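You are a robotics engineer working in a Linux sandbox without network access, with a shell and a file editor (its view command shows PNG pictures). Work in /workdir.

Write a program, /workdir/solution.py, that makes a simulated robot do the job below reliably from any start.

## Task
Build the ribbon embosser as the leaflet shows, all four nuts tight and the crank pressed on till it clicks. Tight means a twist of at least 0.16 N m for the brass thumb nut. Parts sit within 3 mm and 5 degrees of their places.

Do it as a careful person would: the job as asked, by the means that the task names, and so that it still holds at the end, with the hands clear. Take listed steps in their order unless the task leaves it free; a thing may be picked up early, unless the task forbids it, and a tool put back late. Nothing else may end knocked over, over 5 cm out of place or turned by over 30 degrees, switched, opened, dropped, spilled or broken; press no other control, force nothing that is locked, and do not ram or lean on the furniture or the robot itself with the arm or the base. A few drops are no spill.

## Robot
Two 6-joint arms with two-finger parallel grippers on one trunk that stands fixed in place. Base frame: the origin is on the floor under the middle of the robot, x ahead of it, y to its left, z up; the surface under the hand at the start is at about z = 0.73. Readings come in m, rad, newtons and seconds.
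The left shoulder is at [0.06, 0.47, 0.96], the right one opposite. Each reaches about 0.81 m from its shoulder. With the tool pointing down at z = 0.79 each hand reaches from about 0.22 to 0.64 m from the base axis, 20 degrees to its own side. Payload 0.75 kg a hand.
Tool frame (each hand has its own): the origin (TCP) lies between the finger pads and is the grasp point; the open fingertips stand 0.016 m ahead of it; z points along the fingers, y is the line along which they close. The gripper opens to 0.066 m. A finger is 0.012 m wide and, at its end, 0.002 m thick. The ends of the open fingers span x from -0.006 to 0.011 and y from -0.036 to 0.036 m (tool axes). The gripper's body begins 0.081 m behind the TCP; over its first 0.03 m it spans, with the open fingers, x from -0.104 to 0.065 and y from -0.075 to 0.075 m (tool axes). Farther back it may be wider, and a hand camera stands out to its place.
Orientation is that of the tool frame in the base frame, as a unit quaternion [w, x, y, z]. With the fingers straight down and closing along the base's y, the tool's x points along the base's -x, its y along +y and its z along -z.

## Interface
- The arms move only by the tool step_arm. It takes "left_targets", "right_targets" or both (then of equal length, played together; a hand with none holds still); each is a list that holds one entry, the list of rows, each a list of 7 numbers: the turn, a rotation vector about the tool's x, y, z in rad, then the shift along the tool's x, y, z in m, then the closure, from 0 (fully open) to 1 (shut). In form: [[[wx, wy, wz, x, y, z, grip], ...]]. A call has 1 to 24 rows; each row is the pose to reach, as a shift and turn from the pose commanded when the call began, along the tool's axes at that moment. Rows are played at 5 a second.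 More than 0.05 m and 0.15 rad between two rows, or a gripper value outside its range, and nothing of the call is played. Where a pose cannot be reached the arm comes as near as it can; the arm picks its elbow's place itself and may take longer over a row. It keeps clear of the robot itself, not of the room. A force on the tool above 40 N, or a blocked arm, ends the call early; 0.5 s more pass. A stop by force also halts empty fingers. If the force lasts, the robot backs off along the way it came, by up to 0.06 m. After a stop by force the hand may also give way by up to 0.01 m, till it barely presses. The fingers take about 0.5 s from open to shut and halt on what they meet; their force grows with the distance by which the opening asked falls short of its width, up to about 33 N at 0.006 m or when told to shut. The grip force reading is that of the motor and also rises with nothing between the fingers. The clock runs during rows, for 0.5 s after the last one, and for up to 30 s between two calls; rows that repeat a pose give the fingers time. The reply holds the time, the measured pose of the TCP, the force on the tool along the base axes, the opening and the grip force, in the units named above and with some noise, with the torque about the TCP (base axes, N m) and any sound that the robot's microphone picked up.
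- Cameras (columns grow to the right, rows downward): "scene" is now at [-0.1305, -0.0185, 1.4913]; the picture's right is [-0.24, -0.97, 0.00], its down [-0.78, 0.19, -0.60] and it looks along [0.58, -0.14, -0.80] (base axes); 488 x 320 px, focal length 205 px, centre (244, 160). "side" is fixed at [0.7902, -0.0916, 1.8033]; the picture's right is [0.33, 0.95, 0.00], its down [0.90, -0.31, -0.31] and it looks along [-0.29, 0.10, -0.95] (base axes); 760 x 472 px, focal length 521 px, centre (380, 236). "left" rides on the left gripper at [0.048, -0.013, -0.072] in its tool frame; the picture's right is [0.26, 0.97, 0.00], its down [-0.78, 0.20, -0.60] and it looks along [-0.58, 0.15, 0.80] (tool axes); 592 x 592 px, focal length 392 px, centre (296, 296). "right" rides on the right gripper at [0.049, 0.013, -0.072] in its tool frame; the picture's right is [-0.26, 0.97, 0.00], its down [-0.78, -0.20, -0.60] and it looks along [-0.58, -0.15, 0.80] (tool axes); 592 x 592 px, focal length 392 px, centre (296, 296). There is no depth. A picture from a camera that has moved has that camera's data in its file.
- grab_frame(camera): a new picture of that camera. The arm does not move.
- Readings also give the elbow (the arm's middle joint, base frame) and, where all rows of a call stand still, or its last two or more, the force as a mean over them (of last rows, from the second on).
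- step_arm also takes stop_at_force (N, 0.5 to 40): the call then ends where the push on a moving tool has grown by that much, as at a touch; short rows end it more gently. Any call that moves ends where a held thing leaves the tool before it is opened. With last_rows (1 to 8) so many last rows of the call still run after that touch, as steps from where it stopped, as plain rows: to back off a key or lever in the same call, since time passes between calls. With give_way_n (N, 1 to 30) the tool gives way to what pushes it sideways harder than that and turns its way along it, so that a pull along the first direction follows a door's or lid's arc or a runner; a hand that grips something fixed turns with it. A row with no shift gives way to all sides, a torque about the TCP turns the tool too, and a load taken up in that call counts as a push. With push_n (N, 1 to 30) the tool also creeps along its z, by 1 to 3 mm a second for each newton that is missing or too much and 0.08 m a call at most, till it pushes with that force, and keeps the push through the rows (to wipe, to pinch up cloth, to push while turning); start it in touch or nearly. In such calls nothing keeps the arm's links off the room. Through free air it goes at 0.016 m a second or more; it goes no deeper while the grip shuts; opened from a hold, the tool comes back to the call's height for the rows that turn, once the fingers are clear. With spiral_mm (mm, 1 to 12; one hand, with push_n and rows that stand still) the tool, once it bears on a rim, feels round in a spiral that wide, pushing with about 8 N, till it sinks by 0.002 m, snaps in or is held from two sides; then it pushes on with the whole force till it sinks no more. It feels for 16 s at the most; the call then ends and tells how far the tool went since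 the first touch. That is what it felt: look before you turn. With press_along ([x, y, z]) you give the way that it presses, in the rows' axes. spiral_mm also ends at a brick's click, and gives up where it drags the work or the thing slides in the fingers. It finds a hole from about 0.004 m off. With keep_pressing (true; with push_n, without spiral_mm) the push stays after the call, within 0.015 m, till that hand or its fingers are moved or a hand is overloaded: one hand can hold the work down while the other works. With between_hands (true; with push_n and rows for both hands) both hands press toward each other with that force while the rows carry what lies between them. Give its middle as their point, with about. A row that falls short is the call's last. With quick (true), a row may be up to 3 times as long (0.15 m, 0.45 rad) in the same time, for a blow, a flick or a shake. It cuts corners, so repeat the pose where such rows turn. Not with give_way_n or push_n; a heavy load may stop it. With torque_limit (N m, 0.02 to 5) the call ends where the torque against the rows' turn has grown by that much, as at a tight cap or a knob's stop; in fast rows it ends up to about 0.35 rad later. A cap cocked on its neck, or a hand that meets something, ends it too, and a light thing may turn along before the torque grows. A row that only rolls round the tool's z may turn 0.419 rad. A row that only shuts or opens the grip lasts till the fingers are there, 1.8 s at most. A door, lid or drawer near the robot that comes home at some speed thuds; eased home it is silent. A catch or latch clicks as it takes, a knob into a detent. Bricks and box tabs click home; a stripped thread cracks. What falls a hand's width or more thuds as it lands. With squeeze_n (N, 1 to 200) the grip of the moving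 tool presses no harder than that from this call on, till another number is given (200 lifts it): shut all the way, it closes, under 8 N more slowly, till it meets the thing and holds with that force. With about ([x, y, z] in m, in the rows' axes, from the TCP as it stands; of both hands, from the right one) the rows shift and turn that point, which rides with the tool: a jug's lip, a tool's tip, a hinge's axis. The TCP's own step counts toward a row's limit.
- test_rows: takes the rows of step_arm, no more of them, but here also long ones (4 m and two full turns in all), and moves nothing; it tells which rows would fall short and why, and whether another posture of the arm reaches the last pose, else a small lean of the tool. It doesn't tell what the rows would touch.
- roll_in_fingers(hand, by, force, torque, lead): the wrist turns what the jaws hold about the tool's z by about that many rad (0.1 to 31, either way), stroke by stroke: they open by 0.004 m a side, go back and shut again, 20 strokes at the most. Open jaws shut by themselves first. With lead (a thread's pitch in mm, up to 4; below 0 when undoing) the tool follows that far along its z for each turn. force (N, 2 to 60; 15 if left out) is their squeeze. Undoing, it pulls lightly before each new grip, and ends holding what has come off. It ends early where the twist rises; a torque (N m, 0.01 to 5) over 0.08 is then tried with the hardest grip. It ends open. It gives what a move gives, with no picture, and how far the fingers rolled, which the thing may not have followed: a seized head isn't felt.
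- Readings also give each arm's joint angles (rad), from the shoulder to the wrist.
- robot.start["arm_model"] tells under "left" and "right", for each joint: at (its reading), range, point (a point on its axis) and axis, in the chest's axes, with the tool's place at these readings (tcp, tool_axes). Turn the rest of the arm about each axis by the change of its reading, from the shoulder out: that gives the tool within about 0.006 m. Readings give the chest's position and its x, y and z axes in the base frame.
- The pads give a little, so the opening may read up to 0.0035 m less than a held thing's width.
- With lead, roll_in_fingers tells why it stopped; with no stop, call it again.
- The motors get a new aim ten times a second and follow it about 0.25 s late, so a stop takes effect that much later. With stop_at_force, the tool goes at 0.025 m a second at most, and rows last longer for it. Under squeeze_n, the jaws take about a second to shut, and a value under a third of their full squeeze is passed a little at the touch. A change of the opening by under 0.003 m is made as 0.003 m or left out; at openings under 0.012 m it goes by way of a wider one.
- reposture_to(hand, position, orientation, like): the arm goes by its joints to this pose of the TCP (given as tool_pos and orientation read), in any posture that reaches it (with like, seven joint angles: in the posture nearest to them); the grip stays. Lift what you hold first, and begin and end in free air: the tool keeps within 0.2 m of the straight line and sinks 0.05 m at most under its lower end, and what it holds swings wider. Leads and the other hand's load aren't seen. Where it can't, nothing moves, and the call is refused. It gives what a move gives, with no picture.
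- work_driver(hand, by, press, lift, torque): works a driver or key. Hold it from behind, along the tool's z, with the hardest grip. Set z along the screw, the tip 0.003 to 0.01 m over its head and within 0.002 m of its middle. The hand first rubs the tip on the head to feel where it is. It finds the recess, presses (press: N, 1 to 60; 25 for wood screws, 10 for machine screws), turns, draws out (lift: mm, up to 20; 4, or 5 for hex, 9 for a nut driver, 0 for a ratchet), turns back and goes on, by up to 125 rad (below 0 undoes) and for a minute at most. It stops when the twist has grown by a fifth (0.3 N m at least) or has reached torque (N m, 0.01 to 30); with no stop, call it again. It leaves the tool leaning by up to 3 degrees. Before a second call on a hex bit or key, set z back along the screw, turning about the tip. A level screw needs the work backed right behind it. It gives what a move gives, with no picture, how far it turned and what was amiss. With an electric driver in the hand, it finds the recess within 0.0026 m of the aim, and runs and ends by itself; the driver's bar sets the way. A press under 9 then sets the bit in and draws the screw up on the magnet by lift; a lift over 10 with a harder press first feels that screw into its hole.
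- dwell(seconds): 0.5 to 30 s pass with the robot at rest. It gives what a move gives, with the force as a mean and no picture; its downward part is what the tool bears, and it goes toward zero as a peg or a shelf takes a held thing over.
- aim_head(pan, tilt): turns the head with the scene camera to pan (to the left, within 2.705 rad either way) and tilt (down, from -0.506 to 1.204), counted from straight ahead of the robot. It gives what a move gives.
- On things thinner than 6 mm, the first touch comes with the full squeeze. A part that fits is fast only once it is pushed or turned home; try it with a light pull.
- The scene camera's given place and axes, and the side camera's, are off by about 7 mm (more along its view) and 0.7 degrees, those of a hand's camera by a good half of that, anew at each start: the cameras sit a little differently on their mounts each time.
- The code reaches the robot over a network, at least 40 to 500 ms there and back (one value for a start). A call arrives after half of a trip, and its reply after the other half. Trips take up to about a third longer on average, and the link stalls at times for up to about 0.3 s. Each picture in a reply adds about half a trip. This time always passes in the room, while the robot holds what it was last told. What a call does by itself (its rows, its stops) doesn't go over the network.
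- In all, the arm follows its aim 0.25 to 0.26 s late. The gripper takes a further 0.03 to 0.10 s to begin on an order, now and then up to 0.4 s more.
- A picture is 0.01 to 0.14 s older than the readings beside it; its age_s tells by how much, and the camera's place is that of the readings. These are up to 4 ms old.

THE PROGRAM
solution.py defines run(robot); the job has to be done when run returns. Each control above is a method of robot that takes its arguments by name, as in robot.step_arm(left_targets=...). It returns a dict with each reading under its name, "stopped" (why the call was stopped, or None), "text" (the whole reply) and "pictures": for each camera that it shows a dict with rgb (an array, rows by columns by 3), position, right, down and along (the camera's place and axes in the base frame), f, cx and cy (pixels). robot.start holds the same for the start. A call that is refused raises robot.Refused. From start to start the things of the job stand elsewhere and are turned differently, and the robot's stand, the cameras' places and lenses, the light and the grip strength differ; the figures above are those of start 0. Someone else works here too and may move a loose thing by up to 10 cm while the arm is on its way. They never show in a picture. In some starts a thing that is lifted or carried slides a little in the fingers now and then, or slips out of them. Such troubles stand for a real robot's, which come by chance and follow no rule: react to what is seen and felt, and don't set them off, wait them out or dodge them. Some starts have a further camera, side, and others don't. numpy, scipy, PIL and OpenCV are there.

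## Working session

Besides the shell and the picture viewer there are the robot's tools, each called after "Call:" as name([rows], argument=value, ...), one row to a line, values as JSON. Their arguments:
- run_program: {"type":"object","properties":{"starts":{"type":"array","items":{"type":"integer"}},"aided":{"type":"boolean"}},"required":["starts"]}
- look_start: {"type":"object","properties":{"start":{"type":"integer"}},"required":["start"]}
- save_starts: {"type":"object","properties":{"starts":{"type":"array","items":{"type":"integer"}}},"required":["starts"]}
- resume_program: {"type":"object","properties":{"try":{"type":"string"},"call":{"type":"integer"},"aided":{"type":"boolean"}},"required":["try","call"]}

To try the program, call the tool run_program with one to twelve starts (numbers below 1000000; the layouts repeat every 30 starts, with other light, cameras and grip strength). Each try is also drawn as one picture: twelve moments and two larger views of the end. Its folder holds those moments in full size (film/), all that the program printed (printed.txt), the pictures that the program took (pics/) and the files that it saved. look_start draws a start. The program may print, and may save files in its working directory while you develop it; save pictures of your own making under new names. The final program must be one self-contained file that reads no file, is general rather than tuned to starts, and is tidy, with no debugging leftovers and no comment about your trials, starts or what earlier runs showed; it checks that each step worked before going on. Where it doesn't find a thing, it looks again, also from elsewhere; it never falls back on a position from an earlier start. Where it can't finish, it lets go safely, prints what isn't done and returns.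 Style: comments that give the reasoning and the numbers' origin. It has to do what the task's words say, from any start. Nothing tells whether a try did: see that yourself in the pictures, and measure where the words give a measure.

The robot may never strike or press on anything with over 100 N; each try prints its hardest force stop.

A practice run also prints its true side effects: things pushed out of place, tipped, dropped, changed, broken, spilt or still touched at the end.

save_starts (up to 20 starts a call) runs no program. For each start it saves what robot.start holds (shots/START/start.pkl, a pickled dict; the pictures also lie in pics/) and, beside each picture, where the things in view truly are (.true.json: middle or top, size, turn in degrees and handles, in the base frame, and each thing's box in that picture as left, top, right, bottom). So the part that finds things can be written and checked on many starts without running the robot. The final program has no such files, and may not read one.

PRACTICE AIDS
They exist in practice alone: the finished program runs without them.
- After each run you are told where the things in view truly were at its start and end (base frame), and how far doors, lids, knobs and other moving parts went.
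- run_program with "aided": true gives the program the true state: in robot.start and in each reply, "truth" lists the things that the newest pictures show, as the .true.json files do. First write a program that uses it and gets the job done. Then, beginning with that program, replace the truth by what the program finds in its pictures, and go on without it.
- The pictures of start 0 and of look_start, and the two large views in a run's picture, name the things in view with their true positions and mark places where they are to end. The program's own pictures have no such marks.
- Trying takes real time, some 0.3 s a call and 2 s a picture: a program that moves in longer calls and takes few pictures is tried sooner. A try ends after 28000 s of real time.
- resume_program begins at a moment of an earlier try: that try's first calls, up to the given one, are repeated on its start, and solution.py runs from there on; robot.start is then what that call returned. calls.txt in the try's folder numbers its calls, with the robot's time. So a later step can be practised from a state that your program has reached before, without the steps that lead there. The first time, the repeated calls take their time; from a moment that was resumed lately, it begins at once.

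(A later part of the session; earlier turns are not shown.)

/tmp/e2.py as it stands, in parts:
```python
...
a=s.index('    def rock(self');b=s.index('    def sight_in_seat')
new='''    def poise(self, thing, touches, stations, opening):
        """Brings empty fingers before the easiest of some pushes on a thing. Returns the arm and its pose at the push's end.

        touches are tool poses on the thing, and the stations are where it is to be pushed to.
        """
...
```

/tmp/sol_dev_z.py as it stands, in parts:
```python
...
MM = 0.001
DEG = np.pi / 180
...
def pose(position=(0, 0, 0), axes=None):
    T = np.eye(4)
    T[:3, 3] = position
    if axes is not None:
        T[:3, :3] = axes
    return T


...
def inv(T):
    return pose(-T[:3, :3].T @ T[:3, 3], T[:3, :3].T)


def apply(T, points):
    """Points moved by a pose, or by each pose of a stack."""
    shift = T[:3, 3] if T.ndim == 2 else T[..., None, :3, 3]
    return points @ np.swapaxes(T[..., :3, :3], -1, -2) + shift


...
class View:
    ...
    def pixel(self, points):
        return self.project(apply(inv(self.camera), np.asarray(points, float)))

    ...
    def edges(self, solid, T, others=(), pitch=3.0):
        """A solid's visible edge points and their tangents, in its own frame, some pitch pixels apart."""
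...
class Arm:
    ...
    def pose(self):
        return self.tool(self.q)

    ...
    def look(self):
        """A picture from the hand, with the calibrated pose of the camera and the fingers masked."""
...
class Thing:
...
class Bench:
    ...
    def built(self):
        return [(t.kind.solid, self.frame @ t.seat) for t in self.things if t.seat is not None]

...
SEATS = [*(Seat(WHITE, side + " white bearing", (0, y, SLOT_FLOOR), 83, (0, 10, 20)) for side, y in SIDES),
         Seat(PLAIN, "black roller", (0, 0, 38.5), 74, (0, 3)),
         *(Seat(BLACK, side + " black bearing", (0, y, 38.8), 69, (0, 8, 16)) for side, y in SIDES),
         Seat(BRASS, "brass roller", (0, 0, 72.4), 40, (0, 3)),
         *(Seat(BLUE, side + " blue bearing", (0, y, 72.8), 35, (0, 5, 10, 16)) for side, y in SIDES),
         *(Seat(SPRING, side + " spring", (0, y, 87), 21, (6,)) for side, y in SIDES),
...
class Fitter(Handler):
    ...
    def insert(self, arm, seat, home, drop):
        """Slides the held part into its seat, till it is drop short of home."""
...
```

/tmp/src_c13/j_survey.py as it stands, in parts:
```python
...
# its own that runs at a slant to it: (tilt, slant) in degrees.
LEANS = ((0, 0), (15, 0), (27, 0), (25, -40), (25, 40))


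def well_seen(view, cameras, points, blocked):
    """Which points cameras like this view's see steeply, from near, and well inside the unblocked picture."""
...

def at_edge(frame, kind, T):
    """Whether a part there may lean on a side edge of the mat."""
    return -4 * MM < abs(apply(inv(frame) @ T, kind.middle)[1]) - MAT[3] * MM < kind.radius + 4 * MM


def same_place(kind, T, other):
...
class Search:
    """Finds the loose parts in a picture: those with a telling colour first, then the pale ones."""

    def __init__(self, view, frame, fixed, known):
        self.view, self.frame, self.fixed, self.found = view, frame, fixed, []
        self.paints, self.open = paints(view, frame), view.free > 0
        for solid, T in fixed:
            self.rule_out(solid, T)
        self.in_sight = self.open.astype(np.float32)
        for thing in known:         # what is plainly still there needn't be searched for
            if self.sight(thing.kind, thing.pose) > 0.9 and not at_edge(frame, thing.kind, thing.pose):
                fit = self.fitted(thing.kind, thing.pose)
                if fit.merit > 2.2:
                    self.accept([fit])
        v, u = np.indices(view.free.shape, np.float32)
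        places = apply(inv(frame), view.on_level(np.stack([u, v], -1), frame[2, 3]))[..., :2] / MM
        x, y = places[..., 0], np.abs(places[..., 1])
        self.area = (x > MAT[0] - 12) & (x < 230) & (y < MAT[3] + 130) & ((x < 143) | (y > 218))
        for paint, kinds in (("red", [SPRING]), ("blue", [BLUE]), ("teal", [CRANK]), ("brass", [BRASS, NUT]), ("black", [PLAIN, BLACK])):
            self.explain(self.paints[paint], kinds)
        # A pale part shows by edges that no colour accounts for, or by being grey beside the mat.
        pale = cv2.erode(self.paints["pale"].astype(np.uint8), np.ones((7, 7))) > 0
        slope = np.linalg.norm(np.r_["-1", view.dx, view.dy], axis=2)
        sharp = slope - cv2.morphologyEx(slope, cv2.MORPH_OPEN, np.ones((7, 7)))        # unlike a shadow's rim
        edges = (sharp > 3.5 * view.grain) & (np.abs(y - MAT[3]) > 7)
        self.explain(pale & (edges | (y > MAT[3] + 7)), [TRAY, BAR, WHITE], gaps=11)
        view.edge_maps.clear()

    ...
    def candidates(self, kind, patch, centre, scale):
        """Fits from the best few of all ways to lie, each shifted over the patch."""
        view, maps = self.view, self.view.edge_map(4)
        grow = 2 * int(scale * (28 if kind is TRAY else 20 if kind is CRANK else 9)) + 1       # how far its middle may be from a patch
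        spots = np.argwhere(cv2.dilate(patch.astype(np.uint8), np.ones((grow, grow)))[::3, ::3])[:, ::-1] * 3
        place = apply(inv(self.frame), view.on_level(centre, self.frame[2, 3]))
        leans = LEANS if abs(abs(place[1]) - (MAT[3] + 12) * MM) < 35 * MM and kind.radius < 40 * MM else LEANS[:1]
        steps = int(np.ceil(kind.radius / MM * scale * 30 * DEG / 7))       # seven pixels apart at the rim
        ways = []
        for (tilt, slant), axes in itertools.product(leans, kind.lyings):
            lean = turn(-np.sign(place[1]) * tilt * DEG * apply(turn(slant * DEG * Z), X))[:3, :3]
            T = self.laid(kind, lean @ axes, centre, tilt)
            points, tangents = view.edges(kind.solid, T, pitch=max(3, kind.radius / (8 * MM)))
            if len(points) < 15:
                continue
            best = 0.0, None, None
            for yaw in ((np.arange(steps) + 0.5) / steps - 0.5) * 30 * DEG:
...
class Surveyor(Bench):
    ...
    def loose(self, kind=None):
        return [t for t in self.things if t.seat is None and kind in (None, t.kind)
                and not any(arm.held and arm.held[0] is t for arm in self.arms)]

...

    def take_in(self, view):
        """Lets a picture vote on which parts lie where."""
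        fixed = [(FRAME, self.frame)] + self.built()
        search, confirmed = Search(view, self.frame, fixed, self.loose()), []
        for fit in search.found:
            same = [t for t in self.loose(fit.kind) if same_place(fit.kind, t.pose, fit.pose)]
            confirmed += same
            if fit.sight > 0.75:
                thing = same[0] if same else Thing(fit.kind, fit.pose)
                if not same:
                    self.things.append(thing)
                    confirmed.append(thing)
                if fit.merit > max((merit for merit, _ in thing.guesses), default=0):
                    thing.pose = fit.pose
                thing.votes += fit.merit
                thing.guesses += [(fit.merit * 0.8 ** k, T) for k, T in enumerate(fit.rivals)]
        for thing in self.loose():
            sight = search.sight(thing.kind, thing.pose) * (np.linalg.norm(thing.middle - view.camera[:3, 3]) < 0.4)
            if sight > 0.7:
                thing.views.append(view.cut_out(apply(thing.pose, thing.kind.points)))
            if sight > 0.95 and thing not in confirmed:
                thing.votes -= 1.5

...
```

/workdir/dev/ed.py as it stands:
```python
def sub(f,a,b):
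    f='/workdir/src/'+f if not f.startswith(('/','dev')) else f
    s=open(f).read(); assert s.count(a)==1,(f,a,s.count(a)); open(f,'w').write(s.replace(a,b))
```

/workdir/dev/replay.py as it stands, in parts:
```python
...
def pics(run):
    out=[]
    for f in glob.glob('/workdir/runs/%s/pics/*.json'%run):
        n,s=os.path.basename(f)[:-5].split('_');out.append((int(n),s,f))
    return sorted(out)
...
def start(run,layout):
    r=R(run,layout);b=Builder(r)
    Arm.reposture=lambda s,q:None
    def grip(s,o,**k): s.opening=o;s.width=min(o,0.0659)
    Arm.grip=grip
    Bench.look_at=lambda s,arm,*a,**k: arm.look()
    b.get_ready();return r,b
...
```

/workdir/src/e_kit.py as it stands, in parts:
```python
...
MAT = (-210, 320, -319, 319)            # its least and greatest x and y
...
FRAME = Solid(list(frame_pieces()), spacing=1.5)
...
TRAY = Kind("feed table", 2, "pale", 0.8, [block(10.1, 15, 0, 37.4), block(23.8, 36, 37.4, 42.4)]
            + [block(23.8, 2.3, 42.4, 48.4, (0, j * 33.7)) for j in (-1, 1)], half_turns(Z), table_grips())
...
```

```bash
cd /workdir; cat src/l_seats.py
```

```text
# ---------------------------------------------------------------- seating parts

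HOVER = 14 * MM         # a part is lined up this far short of its seat's mouth
POKES = np.array([(0, 0), (0, 0), (0, 0), (1, 0), (-1, 0), (0, 1), (0, -1), (0, 0), (1, 1), (-1, -1), (1, -1), (-1, 1)]) * 1.1 * MM


class Seat:
    """Where a part belongs in the frame.

    It comes in along -axis and meets the mouth depth mm before it is home. Where the fingers can't
    follow it so far, it is let go one of the drops short of home, or turned: see releases, which
    are (drop in mm, turn, cost).
    """

    def __init__(self, kind, name, place, depth, drops=(0,), releases=(), axis=Z, axes=None, slack=0):
        self.kind, self.name, self.pose = kind, name, pose(np.array(place) * MM, axes)
        self.depth, self.axis, self.slack = depth * MM, axis, slack * DEG
        self.releases = [*((drop, np.eye(4), drop / 25) for drop in drops), *releases]

    def takes(self, T):
        """Whether a part at that pose in the frame is home: the task's 3 mm and 5 degrees, and less along the way in."""
        own_axis = self.axis @ self.pose[:3, :3]
        centre = own_axis * (self.kind.middle @ own_axis)
        off, lean = apply(T, centre) - apply(self.pose, centre), np.linalg.norm(swing(T[:3, :3] @ own_axis, self.axis))
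        return abs(off @ self.axis) < 2.2 * MM and np.linalg.norm(off) < 3 * MM and lean < 5 * DEG

    def stations(self, frame):
        stations = []
        for drop, twist, cost in self.releases:
            # A table that leans to one side comes from farther out and a little to the other, to get past the nuts.
            aside = abs(twist[1, 2]) * np.sign(twist[:3, 2]) * [25 * MM, -6 * MM, 0]
            way = frame[:3, :3] @ ((self.depth + HOVER - drop * MM) * self.axis + aside)
            stations.append(Station(frame @ pose(drop * MM * self.axis) @ self.pose @ twist, way, cost, drop * MM, self.slack))
        return stations


def table_tilts(outward):
    """Leaning by these angles, a foot finds its socket corner first, and the fingers have room at the end of their reach."""
    return [(4.5, turn(x * DEG * X) @ turn(outward * 6 * DEG * Y), abs(x) / 25) for x in (-6, 6, -11, 11, -16, 16)]


RAIL = np.array([0, -36, 43]) * MM          # on the outer face of a feed table's right rail
RAIL_TOUCHES = np.array([turn(-pitch * DEG * X, RAIL) @ tool         # shut fingertips against that face
                         for pitch, x, angle in itertools.product(range(16, 41, 6), (-22, -14, 0, 14, 22), range(-36, 37, 3))
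                         for tool, *_ in pinches(RAIL / MM + x * X, Z, 0, Y, [angle], -4.9 * abs(np.sin(angle * DEG)))])
PEG = 12 * MM               # a spring meets its peg this far from home
TOUCHES = combined(spins(2, SPINS), np.array([      # for pushing along -z, with the fingertips' leading corners abreast of the origin
    tool for lean in range(0, 51, 10) for tool, *_ in pinches(
        (-4.9 * min(lean / 20, 1) * np.cos(lean * DEG), 0, 4.9 * np.sin(lean * DEG)), Y, 0, -Z, [lean])]))
SIDES = (("left", POST_Y), ("right", -POST_Y))
SEATS = [*(Seat(WHITE, side + " white bearing", (0, y, SLOT_FLOOR), 83, (0, 10, 20)) for side, y in SIDES),
         Seat(PLAIN, "black roller", (0, 0, 38.5), 74, (0, 3)),
         *(Seat(BLACK, side + " black bearing", (0, y, 38.8), 69, (0, 8, 16)) for side, y in SIDES),
         Seat(BRASS, "brass roller", (0, 0, 72.4), 40, (0, 3)),
         *(Seat(BLUE, side + " blue bearing", (0, y, 72.8), 35, (0, 5, 10, 16)) for side, y in SIDES),
         *(Seat(SPRING, side + " spring", (0, y, 87), 21, (6,)) for side, y in SIDES),
         *(Seat(BAR, side + " bridge bar", (0, y, POST_TOP), 23.3, (0, 6)) for side, y in SIDES),
         *(Seat(NUT, "%s %s nut" % (end, side), (x, y, 119), 12.1, (4.5,)) for side, y in SIDES
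           for end, x in (("far", STUD_X), ("near", -STUD_X))),
         *(Seat(TRAY, end + " feed table", (i * SOCKET_X, 0, SOCKET_FLOOR), 11.5, (), table_tilts(i), slack=2)
           for end, i in (("far", 1), ("near", -1))),
         Seat(CRANK, "crank", (0, -98.4, 72.4), 18.3, (), [(1, turn(-a * DEG * Y), a / 200) for a in range(50, 141, 10)],
              -Y, turn(90 * DEG * Y)[:3, :3])]


def bear_down(arm, tool, axis, forces, enough):
    """Pushes the hand against an axis towards a pose, harder step by step, till it is low enough. Returns its height then."""
    def height():
        return (arm.pose - tool)[:3, 3] @ axis

    for force in forces:
        if height() > enough:
            arm.press(pose(height() * axis) @ tool, -force * axis)
    reached = height()
    arm.press(arm.pose, 0 * axis)
    return reached


class Fitter(Handler):
    """In these methods home is the part's pose in the frame, and heights count from there along the seat's axis."""

    def line_up(self, arm, seat, home, height):
        """Brings the held part to that height, and returns the frame as seen from there."""
        view = arm.look()
        self.check_hold(arm, view)
        frame = self.frame_as_seen(arm, view, seat.pose[:3, 3] + seat.depth * seat.axis)
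        self.bring(arm, frame @ pose(height * seat.axis) @ home)
        return frame

    def enter(self, arm, seat, home):
        """Gets the held part into the mouth of its seat. Returns the frame as seen from there.

        Each move ends up to a millimetre or so aside, which is about what the chamfers forgive. So
        the part is tried lightly, lest it turn in the fingers, and if it lands on the rim, anew.
        """
        across = np.array([X, np.cross(seat.axis, X)])
        self.line_up(arm, seat, home, seat.depth + 9 * MM)
        for aside in POKES:
            frame = self.line_up(arm, seat, home, seat.depth + 5 * MM)
            axis, mouth = frame[:3, :3] @ seat.axis, frame @ pose(aside @ across + seat.depth * seat.axis) @ home
            for _ in range(3):
                if np.linalg.norm(np.cross(self.bring(arm, pose(3 * MM * axis) @ mouth, GENTLE), axis)) < 0.7 * MM:
                    break
            self.bring(arm, pose(-4.5 * MM * axis) @ mouth, GENTLE, free=False)
            for force in (2.5, 5, None):
                if (mouth - arm.pose @ arm.held[1])[:3, 3] @ axis > 3.3 * MM:
                    return frame
                if force:
                    arm.press(arm.pose, -force * axis)
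            self.bring(arm, pose(11 * MM * axis) @ mouth, free=False)
        raise Trouble("the %s doesn't go in" % seat.name)

    def insert(self, arm, seat, home, drop):
        """Slides the held part into its seat, till it is drop short of home."""
        end = drop if drop else -2 * MM
        frame = self.enter(arm, seat, home)
        axis = frame[:3, :3] @ seat.axis
        for height in [*np.arange(seat.depth - 14 * MM, end + 5 * MM, -18 * MM), end]:
            before = arm.pose
            short = -self.bring(arm, frame @ pose(height * seat.axis) @ home, GENTLE, free=False) @ axis
            if short > 7 * MM and (before - arm.pose)[:3, 3] @ axis < 2 * MM:
                raise Trouble("the %s sticks on its way in" % seat.name)

    def watch(self, watcher, arm, seat):
        """Corrects the held part's pose by the other hand's picture. Returns its pose in the frame."""
        view = watcher.look()
        view.camera = self.frame @ inv(self.frame_as_seen(watcher, view, seat.pose[:3, 3])) @ view.camera
        if not self.check_hold(arm, view, ((1.2, 1.2), (2, (3, 7, 3))), arm.solids()[1:2]):
            raise Trouble("the %s isn't seen from the other side" % seat.kind.name)
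        return inv(self.frame) @ arm.held[0].pose

    def plant(self, arm, seat, home, drop):
        """Sets a feed table's foot into its socket, watched by the other hand, for the plate hides the foot.

        The leaning foot comes down off centre, so that its lowest corner is sure to get in, and
        then slides into that corner of the socket.
        """
        watcher, thing = self.other(arm), arm.held[0]
        self.check_hold(arm, arm.look())
        self.look_at(watcher, apply(self.frame, seat.pose[:3, 3] + 30 * MM * Z), 0.16, 50 * DEG, 0, alone=False,
                     shown=apply(self.frame @ pose(seat.depth * Z) @ home, thing.kind.points[::3]))
        lean = home[:3, 2] * [1, 1, 0]
        corner, touch = np.sign(lean), seat.depth + np.abs(lean) @ [10 * MM, 15 * MM, 0]
        goal, bias = home, np.zeros(3)

        def move(aside, height):
            self.bring(arm, self.frame @ pose(bias + aside * MM * corner + height * Z) @ goal, GENTLE, free=height > touch)

        for away in (1.2, 1.2, 0.5, 2.0, 0.5, 1.2):
            for height in (touch + 6 * MM, touch + 3 * MM):
                # Turning the hand costs reach, so the part keeps what it is turned amiss, up to the slack.
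                amiss = to_twist(inv(home) @ self.watch(watcher, arm, seat))[:3]
                goal = home @ turn(np.clip(amiss, -seat.slack / 2, seat.slack / 2))
                move(-away, height)
            move(-away, touch - 3.5 * MM)
            move(0.3, seat.depth - 3 * MM)
            move(-0.5, drop - 0.5 * MM)
            off = self.watch(watcher, arm, seat)[:3, 3] - home[:3, 3]
            if off[2] < touch - 6.8 * MM and np.abs(off[:2]).max() < 3 * MM:        # no rim is under the foot
                break
            move(0, touch + 7 * MM)
            bias = np.clip(bias - 0.6 * off * [1, 1, 0], -2.5 * MM, 2.5 * MM)
        else:
            raise Trouble("the %s doesn't go in" % seat.name)
        # From 8 degrees on it may stay wedged, so the loosened lower finger tips it back, on a lever of 45 mm.
        toward_hand = -home[1, 2] * np.sign(arm.pose[1, 2])
        if toward_hand > 8 * DEG:
            arm.grip(arm.width + 5 * MM)
            arm.follow((arm.line(pose((2 * MM + 45 * MM * (toward_hand - 6 * DEG)) * Z) @ arm.pose), GENTLE), free=False)

    def poise(self, thing, touches, stations, opening):
        """Brings empty fingers before the easiest of some pushes on a thing. Returns the arm and its pose at the push's end.

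        touches are tool poses on the thing, and the stations are where it is to be pushed to.
        """
        relief, options = self.relief([thing]), []
        for arm, station in itertools.product(self.arms, stations):
            costs = reach_costs(arm, touches, station)
            for tool, cost in zip(station.pose @ touches[costs < np.inf], costs[costs < np.inf]):
                options.append((cost + squeeze_costs(relief, tool[None], opening, station)[0], arm, tool, station.way))
        cost, arm, tool, way = min(options, key=lambda option: option[0], default=(np.inf, None, None, None))
        if not np.isfinite(cost):
            raise Trouble("neither hand gets at the %s" % thing.kind.name)
        self.park(self.other(arm))
        arm.opening = opening
        self.travel(arm, arm.joints(pose(way) @ tool))
        arm.reach(pose(way) @ tool)
        return arm, tool

    def rock(self, thing, seat):
        """Frees a feed table that has wedged leaning in its socket. Returns the arm that did so.

        Shut fingers push the lower rail from the side, or the higher from above; part of the way will do.
        """
        stations = []
        for symmetry in TRAY.symmetries:
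            now, freed = thing.pose @ symmetry, between(thing.pose, self.frame @ seat.pose, 0.6) @ symmetry
            end, start = np.array([(0, 2, 0), (0, -6, 0)] if now[2, 1] > 0 else [(0, 12, 5), (0, 12, 15)]) * MM
            stations.append(Station(freed @ pose(end), apply(now, RAIL + start) - apply(freed, RAIL + end)))
        arm, tool = self.poise(thing, RAIL_TOUCHES, stations, 0)
        before = arm.pose
        arm.follow((arm.line(tool), GENTLE), free=False)
        arm.follow((arm.line(before, tool), SLOW))
        return arm

    def start_on_peg(self, arm, seat, home, drop):
        """Pushes the held spring far enough onto its tight peg to stay there; leaning fingers get no farther between the posts."""
        self.line_up(arm, seat, home, seat.depth + 6 * MM)
        frame = self.line_up(arm, seat, home, seat.depth)
        axis, goal = frame[:3, :3] @ seat.axis, frame @ home @ inv(arm.held[1])
        self.bring(arm, frame @ pose((PEG - 2 * MM) * seat.axis) @ home, GENTLE, free=False)
        if bear_down(arm, goal, axis, (3, 6, 9, 12), drop) > PEG - 2.5 * MM:
            raise Trouble("the %s doesn't find its peg" % seat.name)

    def tamp(self, thing, seat, firmly=False):
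        """Pushes a spring home with a fingertip on either side of its bore. Returns the arm that did so."""
        top = Station(self.frame @ seat.pose @ pose(19.8 * MM * Z), (PEG + 8 * MM) * Z)
        arm, tool = self.poise(thing, TOUCHES, [top], 8 * MM)
        frame = self.frame_as_seen(arm, arm.look(), seat.pose[:3, 3] + seat.depth * Z)
        tool, axis = frame @ inv(self.frame) @ tool, frame[:3, 2]
        arm.reach(pose(PEG * axis) @ tool)
        with contextlib.suppress(Stopped):      # friction adds to the force read, which may then pass the robot's limit
            arm.follow((arm.line(tool), GENTLE), free=False)
            bear_down(arm, tool, axis, (9, 14, 18, 22), -4 * MM if firmly else -0.5 * MM)
        arm.follow((arm.line(pose(top.way) @ tool), SLOW), free=False)
        return arm

    def sight_in_seat(self, arm, view, thing, seat, highest):
        """The fit of a part somewhere on its way into a seat; its pose is given in the frame."""
        frame = self.frame_as_seen(arm, view, seat.pose[:3, 3])
        others, angles = self.neighbours(thing, frame), np.array([2, 8 if seat.kind is CRANK else 2, 2]) * DEG
        guesses = [frame @ pose(height * seat.axis) @ seat.pose for height in np.arange(0, highest + 1 * MM, 4 * MM)]
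        if seat.kind is TRAY:       # or leaning as far as the socket lets it
            guesses += [frame @ seat.pose @ from_twist(np.array([x * DEG, y * DEG, 0, 0, 0, 3 * MM]))
                        for x, y in itertools.product((-15, -8, 0, 8, 15), (-6, 0, 6))]
        if seat.kind is CRANK:      # or drooping as far as its loose bore lets it, which is most at the shaft's tip
            guesses += [T @ turn(max(6, 4 * k) * DEG * Z, 13 * MM * Y) for k, T in enumerate(guesses)]
        fit = max((find(view, thing.kind.solid, T, spread(T, 1.5 * MM, angles, frame[:3, :3]), others) for T in guesses),
                  key=lambda fit: (fit.score - 0.2) * np.sqrt(fit.count))
        fit.pose = inv(frame) @ fit.pose
        return fit

    def inspect(self, arm, thing, seat, highest):
        """Looks for a part in its seat, up to some height, from several sides if need be.

        Returns its pose in the frame, or None. The frame's own edges make an empty seat score up to 0.44.
        """
        best = None
        for heading in (None, 0, 0.7, -0.7):
            thing.pose = self.frame @ seat.pose
            view = arm.look() if heading is None else self.look_at(arm, thing.middle, 0.15, 45 * DEG, heading)
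            fit = self.sight_in_seat(arm, view, thing, seat, highest)
            if fit.score > 0.47 and fit.count > 60:
                if seat.takes(fit.pose):
                    return fit.pose
                best = fit if best is None or fit.score > best.score else best
        return best and best.pose
```

```bash
cd /workdir; cat src/i_plan.py | sed -n 1,160p; grep -n "def relief" -A22 src/h_bench.py; grep -n "CRADLE\|TRAY" src/e_kit.py src/g_room.py src/h_bench.py | head -30; cat dev/replay.py; ls runs 2>/dev/null | tail -12; ls -d *045* */*045* 2>/dev/null
```

```text
# ---------------------------------------------------------------- choosing arms and grips
# Most seats can only be reached with the hand leaning, and some parts lie on their sides or beyond
# the reach of the arm that has to fit them. So a part may be set down on the way and gripped anew.

APPROACH = 55 * MM          # the empty hand comes and goes along its fingers, from this far
GAPS = (20 * MM, 13 * MM, 7 * MM)   # how much wider than a part the fingers open, where there is room
STOPOVER_COST = 2.0


class Station:
    """A pose at which a part is taken or left; way leads from there into free air.

    The part may be turned from that pose by the slack, about each axis, if the hand needs it.
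    """

    def __init__(self, T, way, cost=0.0, drop=0.0, slack=0.0):
        self.pose, self.way, self.cost, self.drop, self.slack = T, way, cost, drop, slack

    def variants(self):
        turns = np.array(list(itertools.product((0, -1, 1), repeat=3)))[:27 if self.slack else 1]
        return [Station(self.pose @ turn(v * self.slack), self.way, self.cost + 0.2 * np.abs(v) @ [0.5, 1, 1]) for v in turns]


def reach_costs(arm, grips, station, weight=0.0):
    """For each grip: how hard it is for the arm to work at a station, with that weight; infinite if it can't."""
    tools = station.pose @ grips
    costs = np.full(tools.shape[:-2], np.inf)
    wrists = tools[..., :3, 3] - HAND * tools[..., :3, 2]
    hopeful = (tools[..., 2, 2] < -0.1) & (np.linalg.norm(wrists - arm.shoulder[:3, 3], axis=-1) < 0.61)
    tools = tools[hopeful]
    q = arm.joints(np.array([tools, tools @ pose(-APPROACH * Z), pose(station.way) @ tools]))
    smooth = np.abs(q - q[0]).max((0, 2)) < 0.9
    # An upright hand is the surest, and a leaning one sees more with its camera on top.
    costs[hopeful] = (np.where(smooth, 2.5 * strain(q).max(0), np.inf) + 0.8 * (1 + tools[:, 2, 2])
                      + 0.15 * np.maximum(-tools[:, 2, 0], 0))
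    # With a load on a nearly straight arm, the joints' friction reads as the 40 N at which the robot stops.
    costs[hopeful] += 0.7 * weight * np.maximum(1.15 - q[0, :, 2], 0) + 10 * arm.overload(station.pose[:3, 3], weight)
    return costs


def approach(tools):
    return tools[..., None, :, :] @ np.array([pose(-back * Z) for back in APPROACH * np.linspace(0, 1, 7) ** 1.5])


def squeeze_costs(relief, tools, width, station):
    """For each tool pose: a cost for little room round the hand at a station, infinite for none.

    The fingers' inner faces need no margin, for the part between them guides them.
    """
    loaded = np.array([pose(share * station.way) for share in np.linspace(0, 1, 8) ** 1.5]) @ tools[:, None]
    costs = 0.3 * (relief.room(approach(tools), finger_points(min(width + GAPS[1], FULL_OPENING)), 0).min(1) < 0)
    for path, opening in ((approach(tools), width + GAPS[2]), (loaded, width + 3 * MM)):
        points = finger_points(opening)
        room = relief.room(path, points, 0).min(1)
        costs += np.where((room > 0) & (relief.room(path, BODY_POINTS, 1).min(1) > 0), 0, np.inf)
        costs += 0.15 * np.clip(1 - room / (3 * MM), 0, 1) + 0.2 * (relief.room(path, BODY_POINTS, 2).min(1) < 0)
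        costs += 0.25 * (relief.room(path, points[points[:, 2] < 5 * MM], 1).min(1) < 0)
    return costs


def lift_off(kind, T, cost=0.0, way=None):
    return Station(T, (10 * MM + 0.15 * kind.radius) * Z if way is None else way, cost)


def stopovers(frame, relief, thing, count=150):
    """Free places for a part to rest, upright or as it lies, chiefly between the two arms.

    They are on the mat's near half, for the far one has the cradles of the rollers and tables.
    """
    kind = thing.kind
    x, y, yaw = np.array(list(itertools.product(range(MAT[0] + 25, -55, 15), range(MAT[2] + 25, MAT[3] - 20, 20),
                                                np.arange(0, 360, 15) * DEG))).T
    poses = spins(2, yaw)
    poses[:, :3, 3] = np.c_[x, y, np.full(len(x), MAT_TOP)] * MM
    poses = frame @ poses
    order = np.argsort(np.abs(poses[:, 1, 3]) + poses[:, 0, 3] / 2 + 0.2 * np.random.default_rng(0).random(len(x)))
    lying = np.argmax([(kind.symmetries[:, :3, :3] @ rest[2, :3] @ thing.pose[2, :3]).max() for rest in kind.rests])
    stops = []
    for rest in {0, lying}:
        places = poses[order[:4000]] @ kind.rests[rest]
        points = apply(places, kind.points)
        level = apply(frame, MAT_TOP * MM * Z)[2] + relief.rise(points)
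        free = (np.abs(relief.at(points) - level) < 2 * MM) & (relief.at(points, relief.grown[2]) < level + 14 * MM)
        stops += [lift_off(kind, T, 1.0 * (rest > 0)) for T in places[free.all(1)][:count // (3 if rest else 1)]]
    return stops


def plan(arms, relief, thing, goals, stops=(), direct=True):
    """The cheapest chain of moves that takes a thing to one of the goals, by a stop unless it may go direct.

    Returns its cost and its first move: (arm, grip's number, symmetry's number, where to). Room is
    costly to check, so it is only checked for chains that would otherwise be the best.
    """
    kind = thing.kind
    stations = [lift_off(kind, thing.pose, way=thing.way_out), *stops, *goals]
    first_goal = 1 + len(stops)
    first_reach = len(stations) if direct else first_goal
    variants = np.array([[reach_costs(arm, kind.grips, station, kind.weight) for arm in arms] for station in stations], np.float32)
    costs = variants.min(-1) + (kind.grip_costs + thing.setbacks) / 2        # by station, arm and grip
    costs[first_goal:, :, ~kind.firm] = np.inf
    fees, checked = np.array([station.cost for station in stations]), {}
    while True:
        to_go = np.array([np.inf] * first_goal + [0] * len(goals))
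        for _ in range(3):
            arrive = costs + (to_go + fees)[:, None, None]
            arrive[0] = np.inf
            leave = (costs[:first_goal] + arrive.min(0)).reshape(first_goal, -1)
            leave[0] = (costs[0] + arrive[:first_reach].min(0)).ravel()
            to_go[:first_goal] = leave.min(1) + STOPOVER_COST
        if not np.isfinite(to_go[0]):
            return np.inf, None
        chain, here = [], 0
        while here < first_goal:
            a, g = np.unravel_index(leave[here].argmin(), costs.shape[1:])
            chain += [(here, a, g), (int(arrive[:None if here else first_reach, a, g].argmin()), a, g)]
            here = chain[-1][0]
        unchecked = set(chain) - set(checked)
        if not unchecked:
            _, a, g = chain[0]
            return to_go[0] - STOPOVER_COST, (arms[a], g, checked[chain[0]], stations[chain[1][0]])
        for key in unchecked:
            station, g, own = stations[key[0]], key[2], variants[key]
            possible = np.isfinite(own)
            before = own.min()
            own[possible] += squeeze_costs(relief, station.pose @ kind.grips[g, possible], kind.widths[g], station)
            checked[key] = own.argmin()
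            costs[key] += own.min() - before


def destination(arm, relief, stations, width):
    """The best of the stations for what the arm holds, as it holds it: (station, the part's pose there)."""
    thing, in_hand = arm.held
    grips = thing.kind.symmetries @ inv(in_hand)
    places = [(station, variant) for station in stations for variant in station.variants()
              if relief.room(pose(variant.way) @ variant.pose, thing.kind.points, 0) > 0]
    costs = np.array([reach_costs(arm, grips, variant, thing.kind.weight) + variant.cost for _, variant in places])
    best = np.inf, None, None
    for k in np.argsort(costs, axis=None):
        (station, variant), symmetry = places[k // len(grips)], k % len(grips)
        if costs.flat[k] >= best[0]:
            break
        cost = costs.flat[k] + squeeze_costs(relief, variant.pose @ grips[[symmetry]], width, variant)[0]
        if cost < best[0]:
            best = cost, station, variant.pose @ thing.kind.symmetries[symmetry]
    return best[1:]


def widest_opening(relief, tool, width):
    """How far the fingers may open round a part of that width."""
    for gap in GAPS:
        opening = min(width + gap, FULL_OPENING)
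        if relief.room(approach(tool), finger_points(opening), 0).min() > 1 * MM:
            break
    return opening
42:    def relief(self, without=(), moving=None):
43-        """The obstacles, less some things; for an arm that is to move, the other hand is among them."""
44-        solids = [(FRAME, self.frame), (SURROUNDINGS, self.frame)] + self.placed(without)
45-        if moving and not self.is_parked(self.other(moving)):
46-            solids += self.other(moving).solids()
47-        return Relief(self.frame, solids)
48-
49-    @staticmethod
50-    def sweep(arm):
51-        """Points on the fingers, as they are and as they are told to be, and on what they hold."""
52-        if arm.held:
53-            thing, in_hand = arm.held
54-            return np.r_[finger_points(arm.width), apply(in_hand, thing.kind.points)]
55-        return np.r_[finger_points(arm.width), finger_points(arm.opening)]
56-
57-    @staticmethod
58-    def parking(arm):
59-        """High on its own side, where the other arm never comes."""
60-        return arm.joints(pose([0.31, 0.46 * arm.sign, 1.03]) @ DOWN)
61-
62-    def other(self, arm):
63-        return self.arms[arm is self.arms[0]]
64-
src/e_kit.py:11:NEAR_CRADLE = pose(np.array([-7, 211.5, 16.2]) * MM)      # four pegs on the mat, between which the black roller comes
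src/e_kit.py:182:TRAY = Kind("feed table", 2, "pale", 0.8, [block(10.1, 15, 0, 37.4), block(23.8, 36, 37.4, 42.4)]
src/e_kit.py:185:KINDS = (WHITE, BLACK, BLUE, PLAIN, BRASS, SPRING, BAR, NUT, TRAY, CRANK)
# replays calibration + survey of a clean run from its pictures
import sys;sys.path.insert(0,'/workdir/dev')
from util import *
globals().update(load('z'))
from PIL import Image
def pics(run):
    out=[]
    for f in glob.glob('/workdir/runs/%s/pics/*.json'%run):
        n,s=os.path.basename(f)[:-5].split('_');out.append((int(n),s,f))
    return sorted(out)
def pic(f): return dict(json.load(open(f)),rgb=np.array(Image.open(f[:-4]+'png').convert('RGB')))
class R:
    def __init__(s,run,layout):
        s.start=pickle.load(open('/workdir/shots/%d/start.pkl'%layout,'rb'));s.p=[p for p in pics(run) if p[0]>0];s.n=0
    def aim_head(s,**k): pass
    def grab_frame(s,camera):
        k=[i for i,p in enumerate(s.p) if p[1]==camera][0];p=s.p.pop(k);s.n=p[0];return dict(pictures={camera:pic(p[2])})
def start(run,layout):
    r=R(run,layout);b=Builder(r)
    Arm.reposture=lambda s,q:None
    def grip(s,o,**k): s.opening=o;s.width=min(o,0.0659)
    Arm.grip=grip
    Bench.look_at=lambda s,arm,*a,**k: arm.look()
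    b.get_ready();return r,b
if __name__=='__main__':
    r,b=start(sys.argv[1],int(sys.argv[2]));print(r.n,b.frame[:3,3]*1e3,to_twist(b.frame)[:3]/DEG,*(a.errors[:6]/DEG for a in b.arms))
    while r.p[0][0]<=int(sys.argv[3]):
        b.take_in(b.arms[r.p[0][1]=='right'].look())
    b.take_stock()
    for t in b.things: print(t.kind.name,(t.middle*1e3).round(),(apply(inv(b.frame),t.middle)*1e3).round(1),round(t.votes),'tilt %.1f'%(np.arccos(abs(t.pose[2,2]))/DEG))
    pickle.dump((b.frame,[(KINDS.index(t.kind),t.pose) for t in b.things],[(a.errors,a.mount) for a in b.arms]),open('/tmp/rep.pkl','wb'))
044_start413
044_start418
045_start423
045_start424
045_start427
045_start431
045_start435
045_start436
045_start439
045_start445
045_start448
045_start449
runs/045_start423
runs/045_start424
runs/045_start427
runs/045_start431
runs/045_start435
runs/045_start436
runs/045_start439
runs/045_start445
runs/045_start448
runs/045_start449
```

```bash
cd /workdir; cat dev/spot.py dev/at.py; sed -n 95,185p src/e_kit.py; grep -n "def find" -A22 src/c_view.py; grep -n "def park" -A16 src/h_bench.py;  grep -n "def travel" -A26 src/h_bench.py
```

```text
import json,glob,sys,numpy as np,cv2
run=sys.argv[1];P=np.array(eval(sys.argv[2]));lo,hi=int(sys.argv[3]),int(sys.argv[4])
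t=[]
for f in sorted(glob.glob('runs/%s/pics/*.json'%run)):
    n=int(f.split('/')[-1].split('_')[0])
    if not lo<=n<=hi or 'scene' in f or 'side' in f: continue
    d=json.load(open(f));r=P-np.array(d['position']);z=r@d['along']
    if z<=0: continue
    u,v=d['cx']+d['f']*(r@d['right'])/z,d['cy']+d['f']*(r@d['down'])/z
    if 0<u<592 and 0<v<592 and z<0.42:
        im=cv2.imread(f[:-5]+'.png');im=cv2.copyMakeBorder(im,100,100,100,100,0)
        c=im[int(v):int(v)+200,int(u):int(u)+200].copy();c=cv2.resize(c,(260,260));cv2.putText(c,f.split('/')[-1][:-5]+' %.2f'%z,(3,14),0,.5,(0,255,255));t.append(c)
t=t[:20]
while len(t)%5:t.append(t[0]*0)
cv2.imwrite('/tmp/a.png',np.vstack([np.hstack(t[i:i+5]) for i in range(0,len(t),5)]))
# pictures of a clean run between two robot times
import sys,glob,cv2,numpy as np
run,lo,hi,out=sys.argv[1],float(sys.argv[2]),float(sys.argv[3]),sys.argv[4];S=int(sys.argv[5]) if len(sys.argv)>5 else 300
calls=[l.split() for l in open('runs/%s/calls.txt'%run)];g=[c for c in calls if c[3]=='grab_frame']
fs=sorted((f for f in glob.glob('runs/%s/pics/*.png'%run) if not f.split('/')[-1].startswith('000')),key=lambda f:int(f.split('/')[-1].split('_')[0]))
print(len(g),len(fs));t=[]
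sel=[(c,f) for c,f in zip(g,fs) if lo<=float(c[1])<=hi]
if len(sel)>20: sel=[sel[int(k)] for k in np.linspace(0,len(sel)-1,20)]
for c,f in sel:
    im=cv2.resize((255*(cv2.imread(f)/255)**.75).astype('uint8'),(S,S),interpolation=cv2.INTER_AREA);cv2.putText(im,c[1]+' '+f.split('/')[-1][:-4],(3,14),0,.5,(0,0,255),2);t.append(im)
n=1500//S
while len(t)%n:t.append(t[0]*0)
cv2.imwrite(out,np.vstack([np.hstack(t[i:i+n]) for i in range(0,len(t),n)]))

    def __init__(self, name, count, paint, painted, pieces, symmetries, grips, holes=(), weight=0.0):
        """painted is the share of its picture that can be counted on to show its paint; weight is in N."""
        self.name, self.count, self.paint, self.painted, self.weight = name, count, paint, painted, weight
        self.solid, self.symmetries = Solid(pieces, holes), symmetries
        volumes = np.linalg.det(self.solid.triangles)
        self.middle = volumes @ self.solid.triangles.sum(1) / 4 / volumes.sum()
        self.radius = np.linalg.norm(self.solid.corners - self.middle, axis=1).max()
        self.points = thinned(self.solid.points, 6 * MM)
        kept, known = [], np.zeros((0, 4, 4))
        for grip in itertools.chain(*grips):        # one grip stands for all that the symmetries make of it
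            clear = cdist(apply(grip[0], BODY_POINTS), self.points).min() > 12 * MM
            if clear and not (np.abs(known - grip[0]).max((1, 2)) < 1e-4).any():
                kept.append(grip)
                known = np.r_[known, symmetries @ grip[0]]
        poses, self.widths, self.grip_costs, self.firm = (np.array(column) for column in zip(*kept))
        self.grips = symmetries @ poses[:, None]    # by grip and symmetry
        self.rests = list(self._rests())
        self.least_area = painted * min(ConvexHull(apply(T, self.solid.corners)[:, :2]).volume for T in self.rests) / MM ** 2
        self.lyings = []                            # its axes in each rest, every 30 degrees, without look-alikes
        for T in combined(spins(2, np.arange(0, 360, 30) * DEG), np.array(self.rests)):
            if not any(((T @ symmetries)[:, :3, :3] * axes).sum((1, 2)).max() > 2.98 for axes in self.lyings):
                self.lyings.append(T[:3, :3])

    def _rests(self):
        """The poses in which it lies on the plane z = 0, with its middle over the origin."""
        planes, known = ConvexHull(self.solid.corners).equations, np.zeros((0, 3))
        depths = -(planes[:, :3] @ self.middle + planes[:, 3])
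        for k in np.argsort(planes[:, 2]):          # upright first
            down = planes[k, :3]
            stable = (planes[:, :3] @ (self.middle + depths[k] * down) + planes[:, 3]).max() < 0.01 * MM
            if stable and depths[k] < 2.5 * depths.min() and not (known @ down > np.cos(12 * DEG)).any():
                known = np.r_[known, self.symmetries[:, :3, :3] @ down]
                yield pose(depths[k] * Z) @ turn(swing(-down, Z)) @ pose(-self.middle)

    def nearest(self, T, other):
        """Of the poses that look like T, the one turned most like the other."""
        poses = T @ self.symmetries
        return poses[np.argmax((poses[:, :3, :3] * other[:3, :3]).sum((1, 2)))]


ROUND = range(0, 360, 10)
SPINS = np.arange(24) * 15 * DEG


def bearing_grips(height, levels):
    """By the flat faces, which stay outside the posts, or by the ends of a flange, to stand it up."""
    return [*(pinches((0, 0, z), Y, 23.4, -Z, ROUND, cost=0.15 * k) for k, z in enumerate(levels)),
            pinches((0, 10.2, height / 2), X, 28, -Y, range(-60, 61, 10), 1, cost=0.5)]


def roller_grips():
    """Round the drum, the tips well past its middle so that it can't drop out."""
    return [pinches((0, y, 0), X, 33, -Z, [angle], bite, cost=abs(angle) / 60 + cost) for angle in range(-50, 51, 10)
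            for y, bite, cost in ((0, 7, 0), (0, 3.5, 0.4), (15, 3.5, 0.8))]


def crank_grips():
    """By the handle, from either side, and leaning away from the arm, which will come to stand beside the fingers."""
    for spin, lean in itertools.product((-20, -10, 0, 10, 20, 160, 170, 180, 190, 200), np.array([20, 30, 40]) * DEG):
        closing, ahead = apply(turn(spin * DEG * Y), np.array([X, (0, np.sin(lean), -np.cos(lean))]))
        yield pinches((42, -22, 0), closing, 22, ahead, [0], 2.5, cost=abs(np.sin(spin * DEG)))


FRAME = Solid(list(frame_pieces()), spacing=1.5)
# What stands round the frame: the mat, the four cleats, and the leaflet that leans back by 32 degrees.
SURROUNDINGS = Solid([block((MAT[1] - MAT[0]) / 2, MAT[3], TABLE_TOP, MAT_TOP, ((MAT[0] + MAT[1]) / 2, 0)),
                      *(block(4.7, 25, MAT_TOP, 6, (i * 71.4, 0)) for i in (-1, 1)),
                      *(block(25, 4.7, MAT_TOP, 6, (0, j * 85.8)) for j in (-1, 1)),
                      slab(np.linspace(153, 320, 31), MAT_TOP, np.linspace(5, 272, 31), -208, 208)], spacing=20)
WHITE = Kind("white lower bearing", 2, "pale", 0.8, bearing_pieces(13.9, 1, 0), half_turns(Z), bearing_grips(13.9, (6.5,)))
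BLACK = Kind("black middle bearing", 2, "black", 0.75, bearing_pieces(34, 1, 1), combined(half_turns(Z), half_turns(Y, (0, 0, 17))),
             bearing_grips(34, (17, 22)))
BLUE = Kind("blue upper bearing", 2, "blue", 0.7, bearing_pieces(13.7, 0, 1)
            + [turned([(0, 13.7), (2.9, 13.7), (2.9, 24.6), (1.7, 25.8), (0, 25.8)], sides=16)],
            half_turns(Z), bearing_grips(13.7, (7.5,)))
PLAIN = Kind("black plain roller", 1, "black", 0.5, [roller_piece(76.5)], combined(spins(1, SPINS), half_turns(Z)), roller_grips(),
             weight=2.0)
BRASS = Kind("brass pattern roller", 1, "brass", 0.4, [roller_piece(98.4)], spins(1, SPINS), roller_grips(), weight=5.0)
SPRING = Kind("red spring", 2, "red", 0.65, [tube(3.4, 8.4, 19.8)], combined(spins(2, SPINS), half_turns(Y, (0, 0, 9.9))),
              [pinches((0, 0, z), Y, 17, -Z, ROUND, cost=cost) for z, cost in ((15.5, 0), (13, 0.3))])
BAR = Kind("bridge bar", 2, "pale", 0.75, [block(32.8, 8.8, 0, 10.4)], combined(half_turns(Z), half_turns(Y, (0, 0, 5.2))),
           [pinches((0, 0, 5.2), Y, 18, -Z, [a for a in ROUND if not 60 < a % 180 < 120]),
            pinches((0, 0, 5.2), Z, 11, Y, range(-45, 46, 15), cost=0.3)],
           holes=[rod(3.8, 0, 10.4, (i * STUD_X, 0)) for i in (-1, 1)])
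NUT = Kind("thumb nut", 4, "brass", 0.55, [tube(3.2, 12.25, 12.6, sunk=0.1)], combined(spins(2, SPINS), half_turns(Y, (0, 0, 6.3))),
           [pinches((0, 0, 6.3), Y, 25, -Z, ROUND, bite, cost) for bite, cost in ((3, 0), (1, 0.3))])
TRAY = Kind("feed table", 2, "pale", 0.8, [block(10.1, 15, 0, 37.4), block(23.8, 36, 37.4, 42.4)]
            + [block(23.8, 2.3, 42.4, 48.4, (0, j * 33.7)) for j in (-1, 1)], half_turns(Z), table_grips())
CRANK = Kind("crank", 1, "teal", 0.15, crank_pieces(), np.eye(4)[None], crank_grips())
KINDS = (WHITE, BLACK, BLUE, PLAIN, BRASS, SPRING, BAR, NUT, TRAY, CRANK)
211:def find(view, solid, guess, prior, others=(), slack=4, worth=25):
212-    """A fit that also succeeds when the guess is many pixels off."""
213-    rough = scan(view, solid, guess, prior / 1.5, others, 2 * slack)[1]
214-    finer = scan(view, solid, rough, prior * 6, others, slack)[1]
215-    fits = [Fit([view], solid, guess, prior, others, reach=1.5 * slack, start=start, worth=worth) for start in (finer, guess)]
216-    return max(fits, key=lambda fit: fit.score)
58:    def parking(arm):
59-        """High on its own side, where the other arm never comes."""
60-        return arm.joints(pose([0.31, 0.46 * arm.sign, 1.03]) @ DOWN)
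61-
62-    def other(self, arm):
63-        return self.arms[arm is self.arms[0]]
64-
65-    def is_parked(self, arm):
66-        return np.abs(arm.q - self.parking(arm)).max() < 0.1
67-
68:    def park(self, arm):
69-        if not self.is_parked(arm):
70-            self.travel(arm, self.parking(arm), alone=False)
71-
72-    def travel(self, arm, q, alone=True):
73-        if alone:
74-            self.park(self.other(arm))
75-        out, *onward = route(arm, self.relief(moving=None if alone else arm), q, self.sweep(arm))
76-        if arm.adrift:
77-            arm.follow(out, free=False)
78-            arm.reposture(arm.q + arm.lead(arm.q)[0])
79-            arm.follow(*onward)
80-        else:
81-            arm.follow(out, *onward)
82-
83-    def viewpoint(self, arm, target, distance, elevation, heading, relief, shown=None):
84-        """A free posture from which the hand camera sees a point, about as asked.
72:    def travel(self, arm, q, alone=True):
73-        if alone:
74-            self.park(self.other(arm))
75-        out, *onward = route(arm, self.relief(moving=None if alone else arm), q, self.sweep(arm))
76-        if arm.adrift:
77-            arm.follow(out, free=False)
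78-            arm.reposture(arm.q + arm.lead(arm.q)[0])
79-            arm.follow(*onward)
80-        else:
81-            arm.follow(out, *onward)
82-
83-    def viewpoint(self, arm, target, distance, elevation, heading, relief, shown=None):
84-        """A free posture from which the hand camera sees a point, about as asked.
85-
86-        heading is the direction of view, counted from that in which the shoulder sees the point.
87-        If there are points to be shown, it matters more that the frame hides few of them.
88-        """
89-        bearing = arm.bearing(target)
90-        swivel, lean, roll, farther = np.array(list(itertools.product(
91-            np.arange(-3, 4) * 20 * DEG, np.arange(-1, 5) * 15 * DEG, np.arange(-5, 6) * 30 * DEG, (1, 1.25, 1.6)))).T
92-        tools = spins(2, bearing + swivel) @ spins(1, -lean) @ DOWN @ spins(2, roll)
93-        cameras = tools @ arm.mount
94-        sight = cameras[:, :3, :3] @ unit(np.array([0, -0.2, 1]))       # just above the fingertips
95-        eyes = target - sight * (distance * farther)[:, None]
96-        tools[:, :3, 3] = eyes - cameras[:, :3, 3]
97-        q = arm.joints(tools)
98-        askew = np.angle(np.exp(1j * (np.arctan2(sight[:, 1], sight[:, 0]) - bearing - heading)))
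```

```bash
cd /workdir; cat runs/045_start436/printed.txt | tail -14; cat runs/045_start424/printed.txt | tail -14
```

```text
1203 s, far left nut: done
1464 s, near left nut: done
1712 s, far right nut: done
1949 s, near right nut: done
2005 s, far feed table: the right arm: stopped in row 5 (right hand): the force on the tool passed its limit at 40 N (the readings are from after the stop); the commanded pose is now the measured one
2025 s, far feed table: done
2045 s, near feed table: the right arm: stopped in row 7 (right hand): the held thing left the tool; the commanded pose is now the measured one
2312 s, near feed table: no feed table is to be had
2592 s, near feed table: no feed table is to be had
2628 s, near feed table: the near feed table isn't seen home
2905 s, near feed table: the feed table is no longer where it was
3137 s, near feed table: no feed table is to be had
3305 s, near feed table: the feed table is no longer where it was
Stopped, for the near feed table can't be fitted. Not done: near feed table, crank.
1284 s, far left nut: done
1564 s, near left nut: done
1858 s, far right nut: done
2130 s, near right nut: done
2231 s, far feed table: the far feed table doesn't go in
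2321 s, far feed table: done
2373 s, near feed table: the feed table isn't seen in the fingers
2376 s, near feed table: the left arm: stopped in row 7 (left hand): the force on the tool passed its limit at 44 N (the readings are from after the stop); the commanded pose is now the measured one
2458 s, near feed table: the fingers didn't shut on the feed table as they should
2646 s, near feed table: the near feed table doesn't go in
2864 s, near feed table: the near feed table doesn't go in
3182 s, near feed table: the fingers didn't shut on the feed table as they should
3448 s, near feed table: no feed table is to be had
Stopped, for the near feed table can't be fitted. Not done: near feed table, crank.
```

```bash
cd /workdir; export OMP_NUM_THREADS=1; cp -r src /tmp/src_c14; grep -n "at_edge" src/* | cut -c1-170
cat > /tmp/p1.py <<'EOF'
import sys;sys.path.insert(0,'/workdir/dev')
from ed import sub
f='/workdir/src/j_survey.py'
sub(f,'''LEANS = ((0, 0), (15, 0), (27, 0), (25, -40), (25, 40))
''','''LEANS = ((0, 0), (15, 0), (27, 0), (25, -40), (25, 40))
# One that has fallen may be propped on a cradle or a cleat, and then tips any way.
PROPS = ((0, 0), *itertools.product((14, 28), range(0, 360, 60)))
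''')
sub(f,'''def at_edge(frame, kind, T):
    """Whether a part there may lean on a side edge of the mat."""
    return -4 * MM < abs(apply(inv(frame) @ T, kind.middle)[1]) - MAT[3] * MM < kind.radius + 4 * MM
''','''def at_edge(frame, kind, T):
    """Whether a part there may lean on a side edge of the mat, or is tipped out of all its rests and so leans on something."""
    level = max((kind.symmetries[:, :3, :3] @ rest[2, :3] @ T[2, :3]).max() for rest in kind.rests)
    return level < np.cos(7 * DEG) or -4 * MM < abs(apply(inv(frame) @ T, kind.middle)[1]) - MAT[3] * MM < kind.radius + 4 * MM
''')
sub(f,'''    def __init__(self, view, frame, fixed, known):
        self.view, self.frame, self.fixed, self.found = view, frame, fixed, []''','''    def __init__(self, view, frame, fixed, known, fallen=None):
        self.view, self.frame, self.fixed, self.fallen, self.found = view, frame, fixed, fallen, []''')
sub(f,'''and kind.radius < 40 * MM else LEANS[:1]
''','''and kind.radius < 40 * MM else LEANS[:1]
        leans = leans + PROPS[1:] if kind is self.fallen else leans
''')
sub(f,'''    def take_in(self, view):''','''    def take_in(self, view, fallen=None):''')
sub(f,'''Search(view, self.frame, fixed, self.loose()), []''','''Search(view, self.frame, fixed, self.loose(), fallen), []''')
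EOF
python3 /tmp/p1.py
cat > /tmp/t436.py <<'EOF'
import sys,time;sys.path.insert(0,'/workdir/dev')
from replay import *
run='045_start436'
r,b=start(run,16);print(b.frame[:3,3],len(TRAY.lyings),len(TRAY.rests),TRAY.radius)
calls=[l.split() for l in open('runs/%s/calls.txt'%run)];g=[c for c in calls if c[3]=='grab_frame']
P=[p for p in pics(run) if p[0]>0]
b.things=[Thing(s.kind,b.frame@s.pose) for s in SEATS[:-2]]
for t,s in zip(b.things,SEATS): t.seat=s.pose
tiles=[]
for c,p in zip(g,P):
    if 2045<float(c[1])<2312 and p[1]=='right':
        r.p=[p];v=b.arms[1].look()
        uv=v.pixel(np.array([0.605,-0.278,0.766]))
        if not(60<uv[0]<530 and 60<uv[1]<450): continue
        t0=time.time();s=Search(v,b.frame,[(FRAME,b.frame)]+b.built(),[],TRAY)
        im=v.rgb.astype(np.uint8).copy()
        for f in s.found:
            print(c[1],f.kind.name,(apply(f.pose,f.kind.middle)*1e3).round(),'up',f.pose[2,:3].round(2),'score %.2f merit %.1f sight %.2f'%(f.score,f.merit,f.sight),at_edge(b.frame,f.kind,f.pose),'%.0fs'%(time.time()-t0),flush=True)
            for q in v.pixel(v.edges(f.kind.solid,f.pose)[0]@f.pose[:3,:3].T+f.pose[:3,3]): cv2.circle(im,tuple(int(x) for x in q),0,(255,0,0),-1)
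        tiles.append(cv2.resize(im[max(0,int(uv[1])-130):,max(0,int(uv[0])-130):][:260,:260],(480,480))[...,::-1])
        if len(tiles)==3: break
cv2.imwrite('/tmp/a.png',np.hstack(tiles))
EOF
timeout 170 python3 /tmp/t436.py
```

```text
src/j_survey.py:29:def at_edge(frame, kind, T):
src/j_survey.py:40:    edge = at_edge(frame, kind, T)
src/j_survey.py:73:            if self.sight(thing.kind, thing.pose) > 0.9 and not at_edge(frame, thing.kind, thing.pose):
src/j_survey.py:288:                    if thing.guesses and thing.votes > 1 and at_edge(self.frame, thing.kind, thing.pose) and thing.middle[1] * arm.sign > 0:
src/k_handling.py:133:                relief, direct = self.relief([thing]), not at_edge(self.frame, kind, thing.pose)
[ 0.5  -0.05  0.74] 36 4 0.04735051681088527
2063.5 crank [ 503. -271.  750.] up [-0.  0.  1.] score 0.75 merit 7.9 sight 1.00 False 21s
2063.5 feed table [ 600. -286.  770.] up [0.01 0.7  0.72] score 0.65 merit 4.7 sight 1.00 True 21s
2070.7 crank [ 503. -271.  750.] up [-0.  0.  1.] score 0.67 merit 5.7 sight 1.00 False 23s
2070.7 feed table [ 600. -287.  770.] up [0.01 0.7  0.71] score 0.69 merit 5.3 sight 0.96 True 23s
2078.3 crank [ 504. -272.  751.] up [0. 0. 1.] score 0.56 merit 4.0 sight 1.00 False 14s
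```

```bash
cd /workdir; python3 dev/at.py 045_start424 2345 2400 /tmp/b.png 370; grep -n " 237[0-9]\.\| 238[0-9]\." runs/045_start424/calls.txt | cut -c1-140 | head -24
```

```text
325 325
1093:1093 2372.6 s step_arm
1094:1094 2373.7 s step_arm
1095:1095 2376.2 s step_arm
1096:1096 2377.3 s step_arm
1097:1097 2379.3 s step_arm
1098:1098 2380.3 s reposture_to
1099:1099 2385.9 s step_arm
1100:1100 2387.0 s step_arm
```

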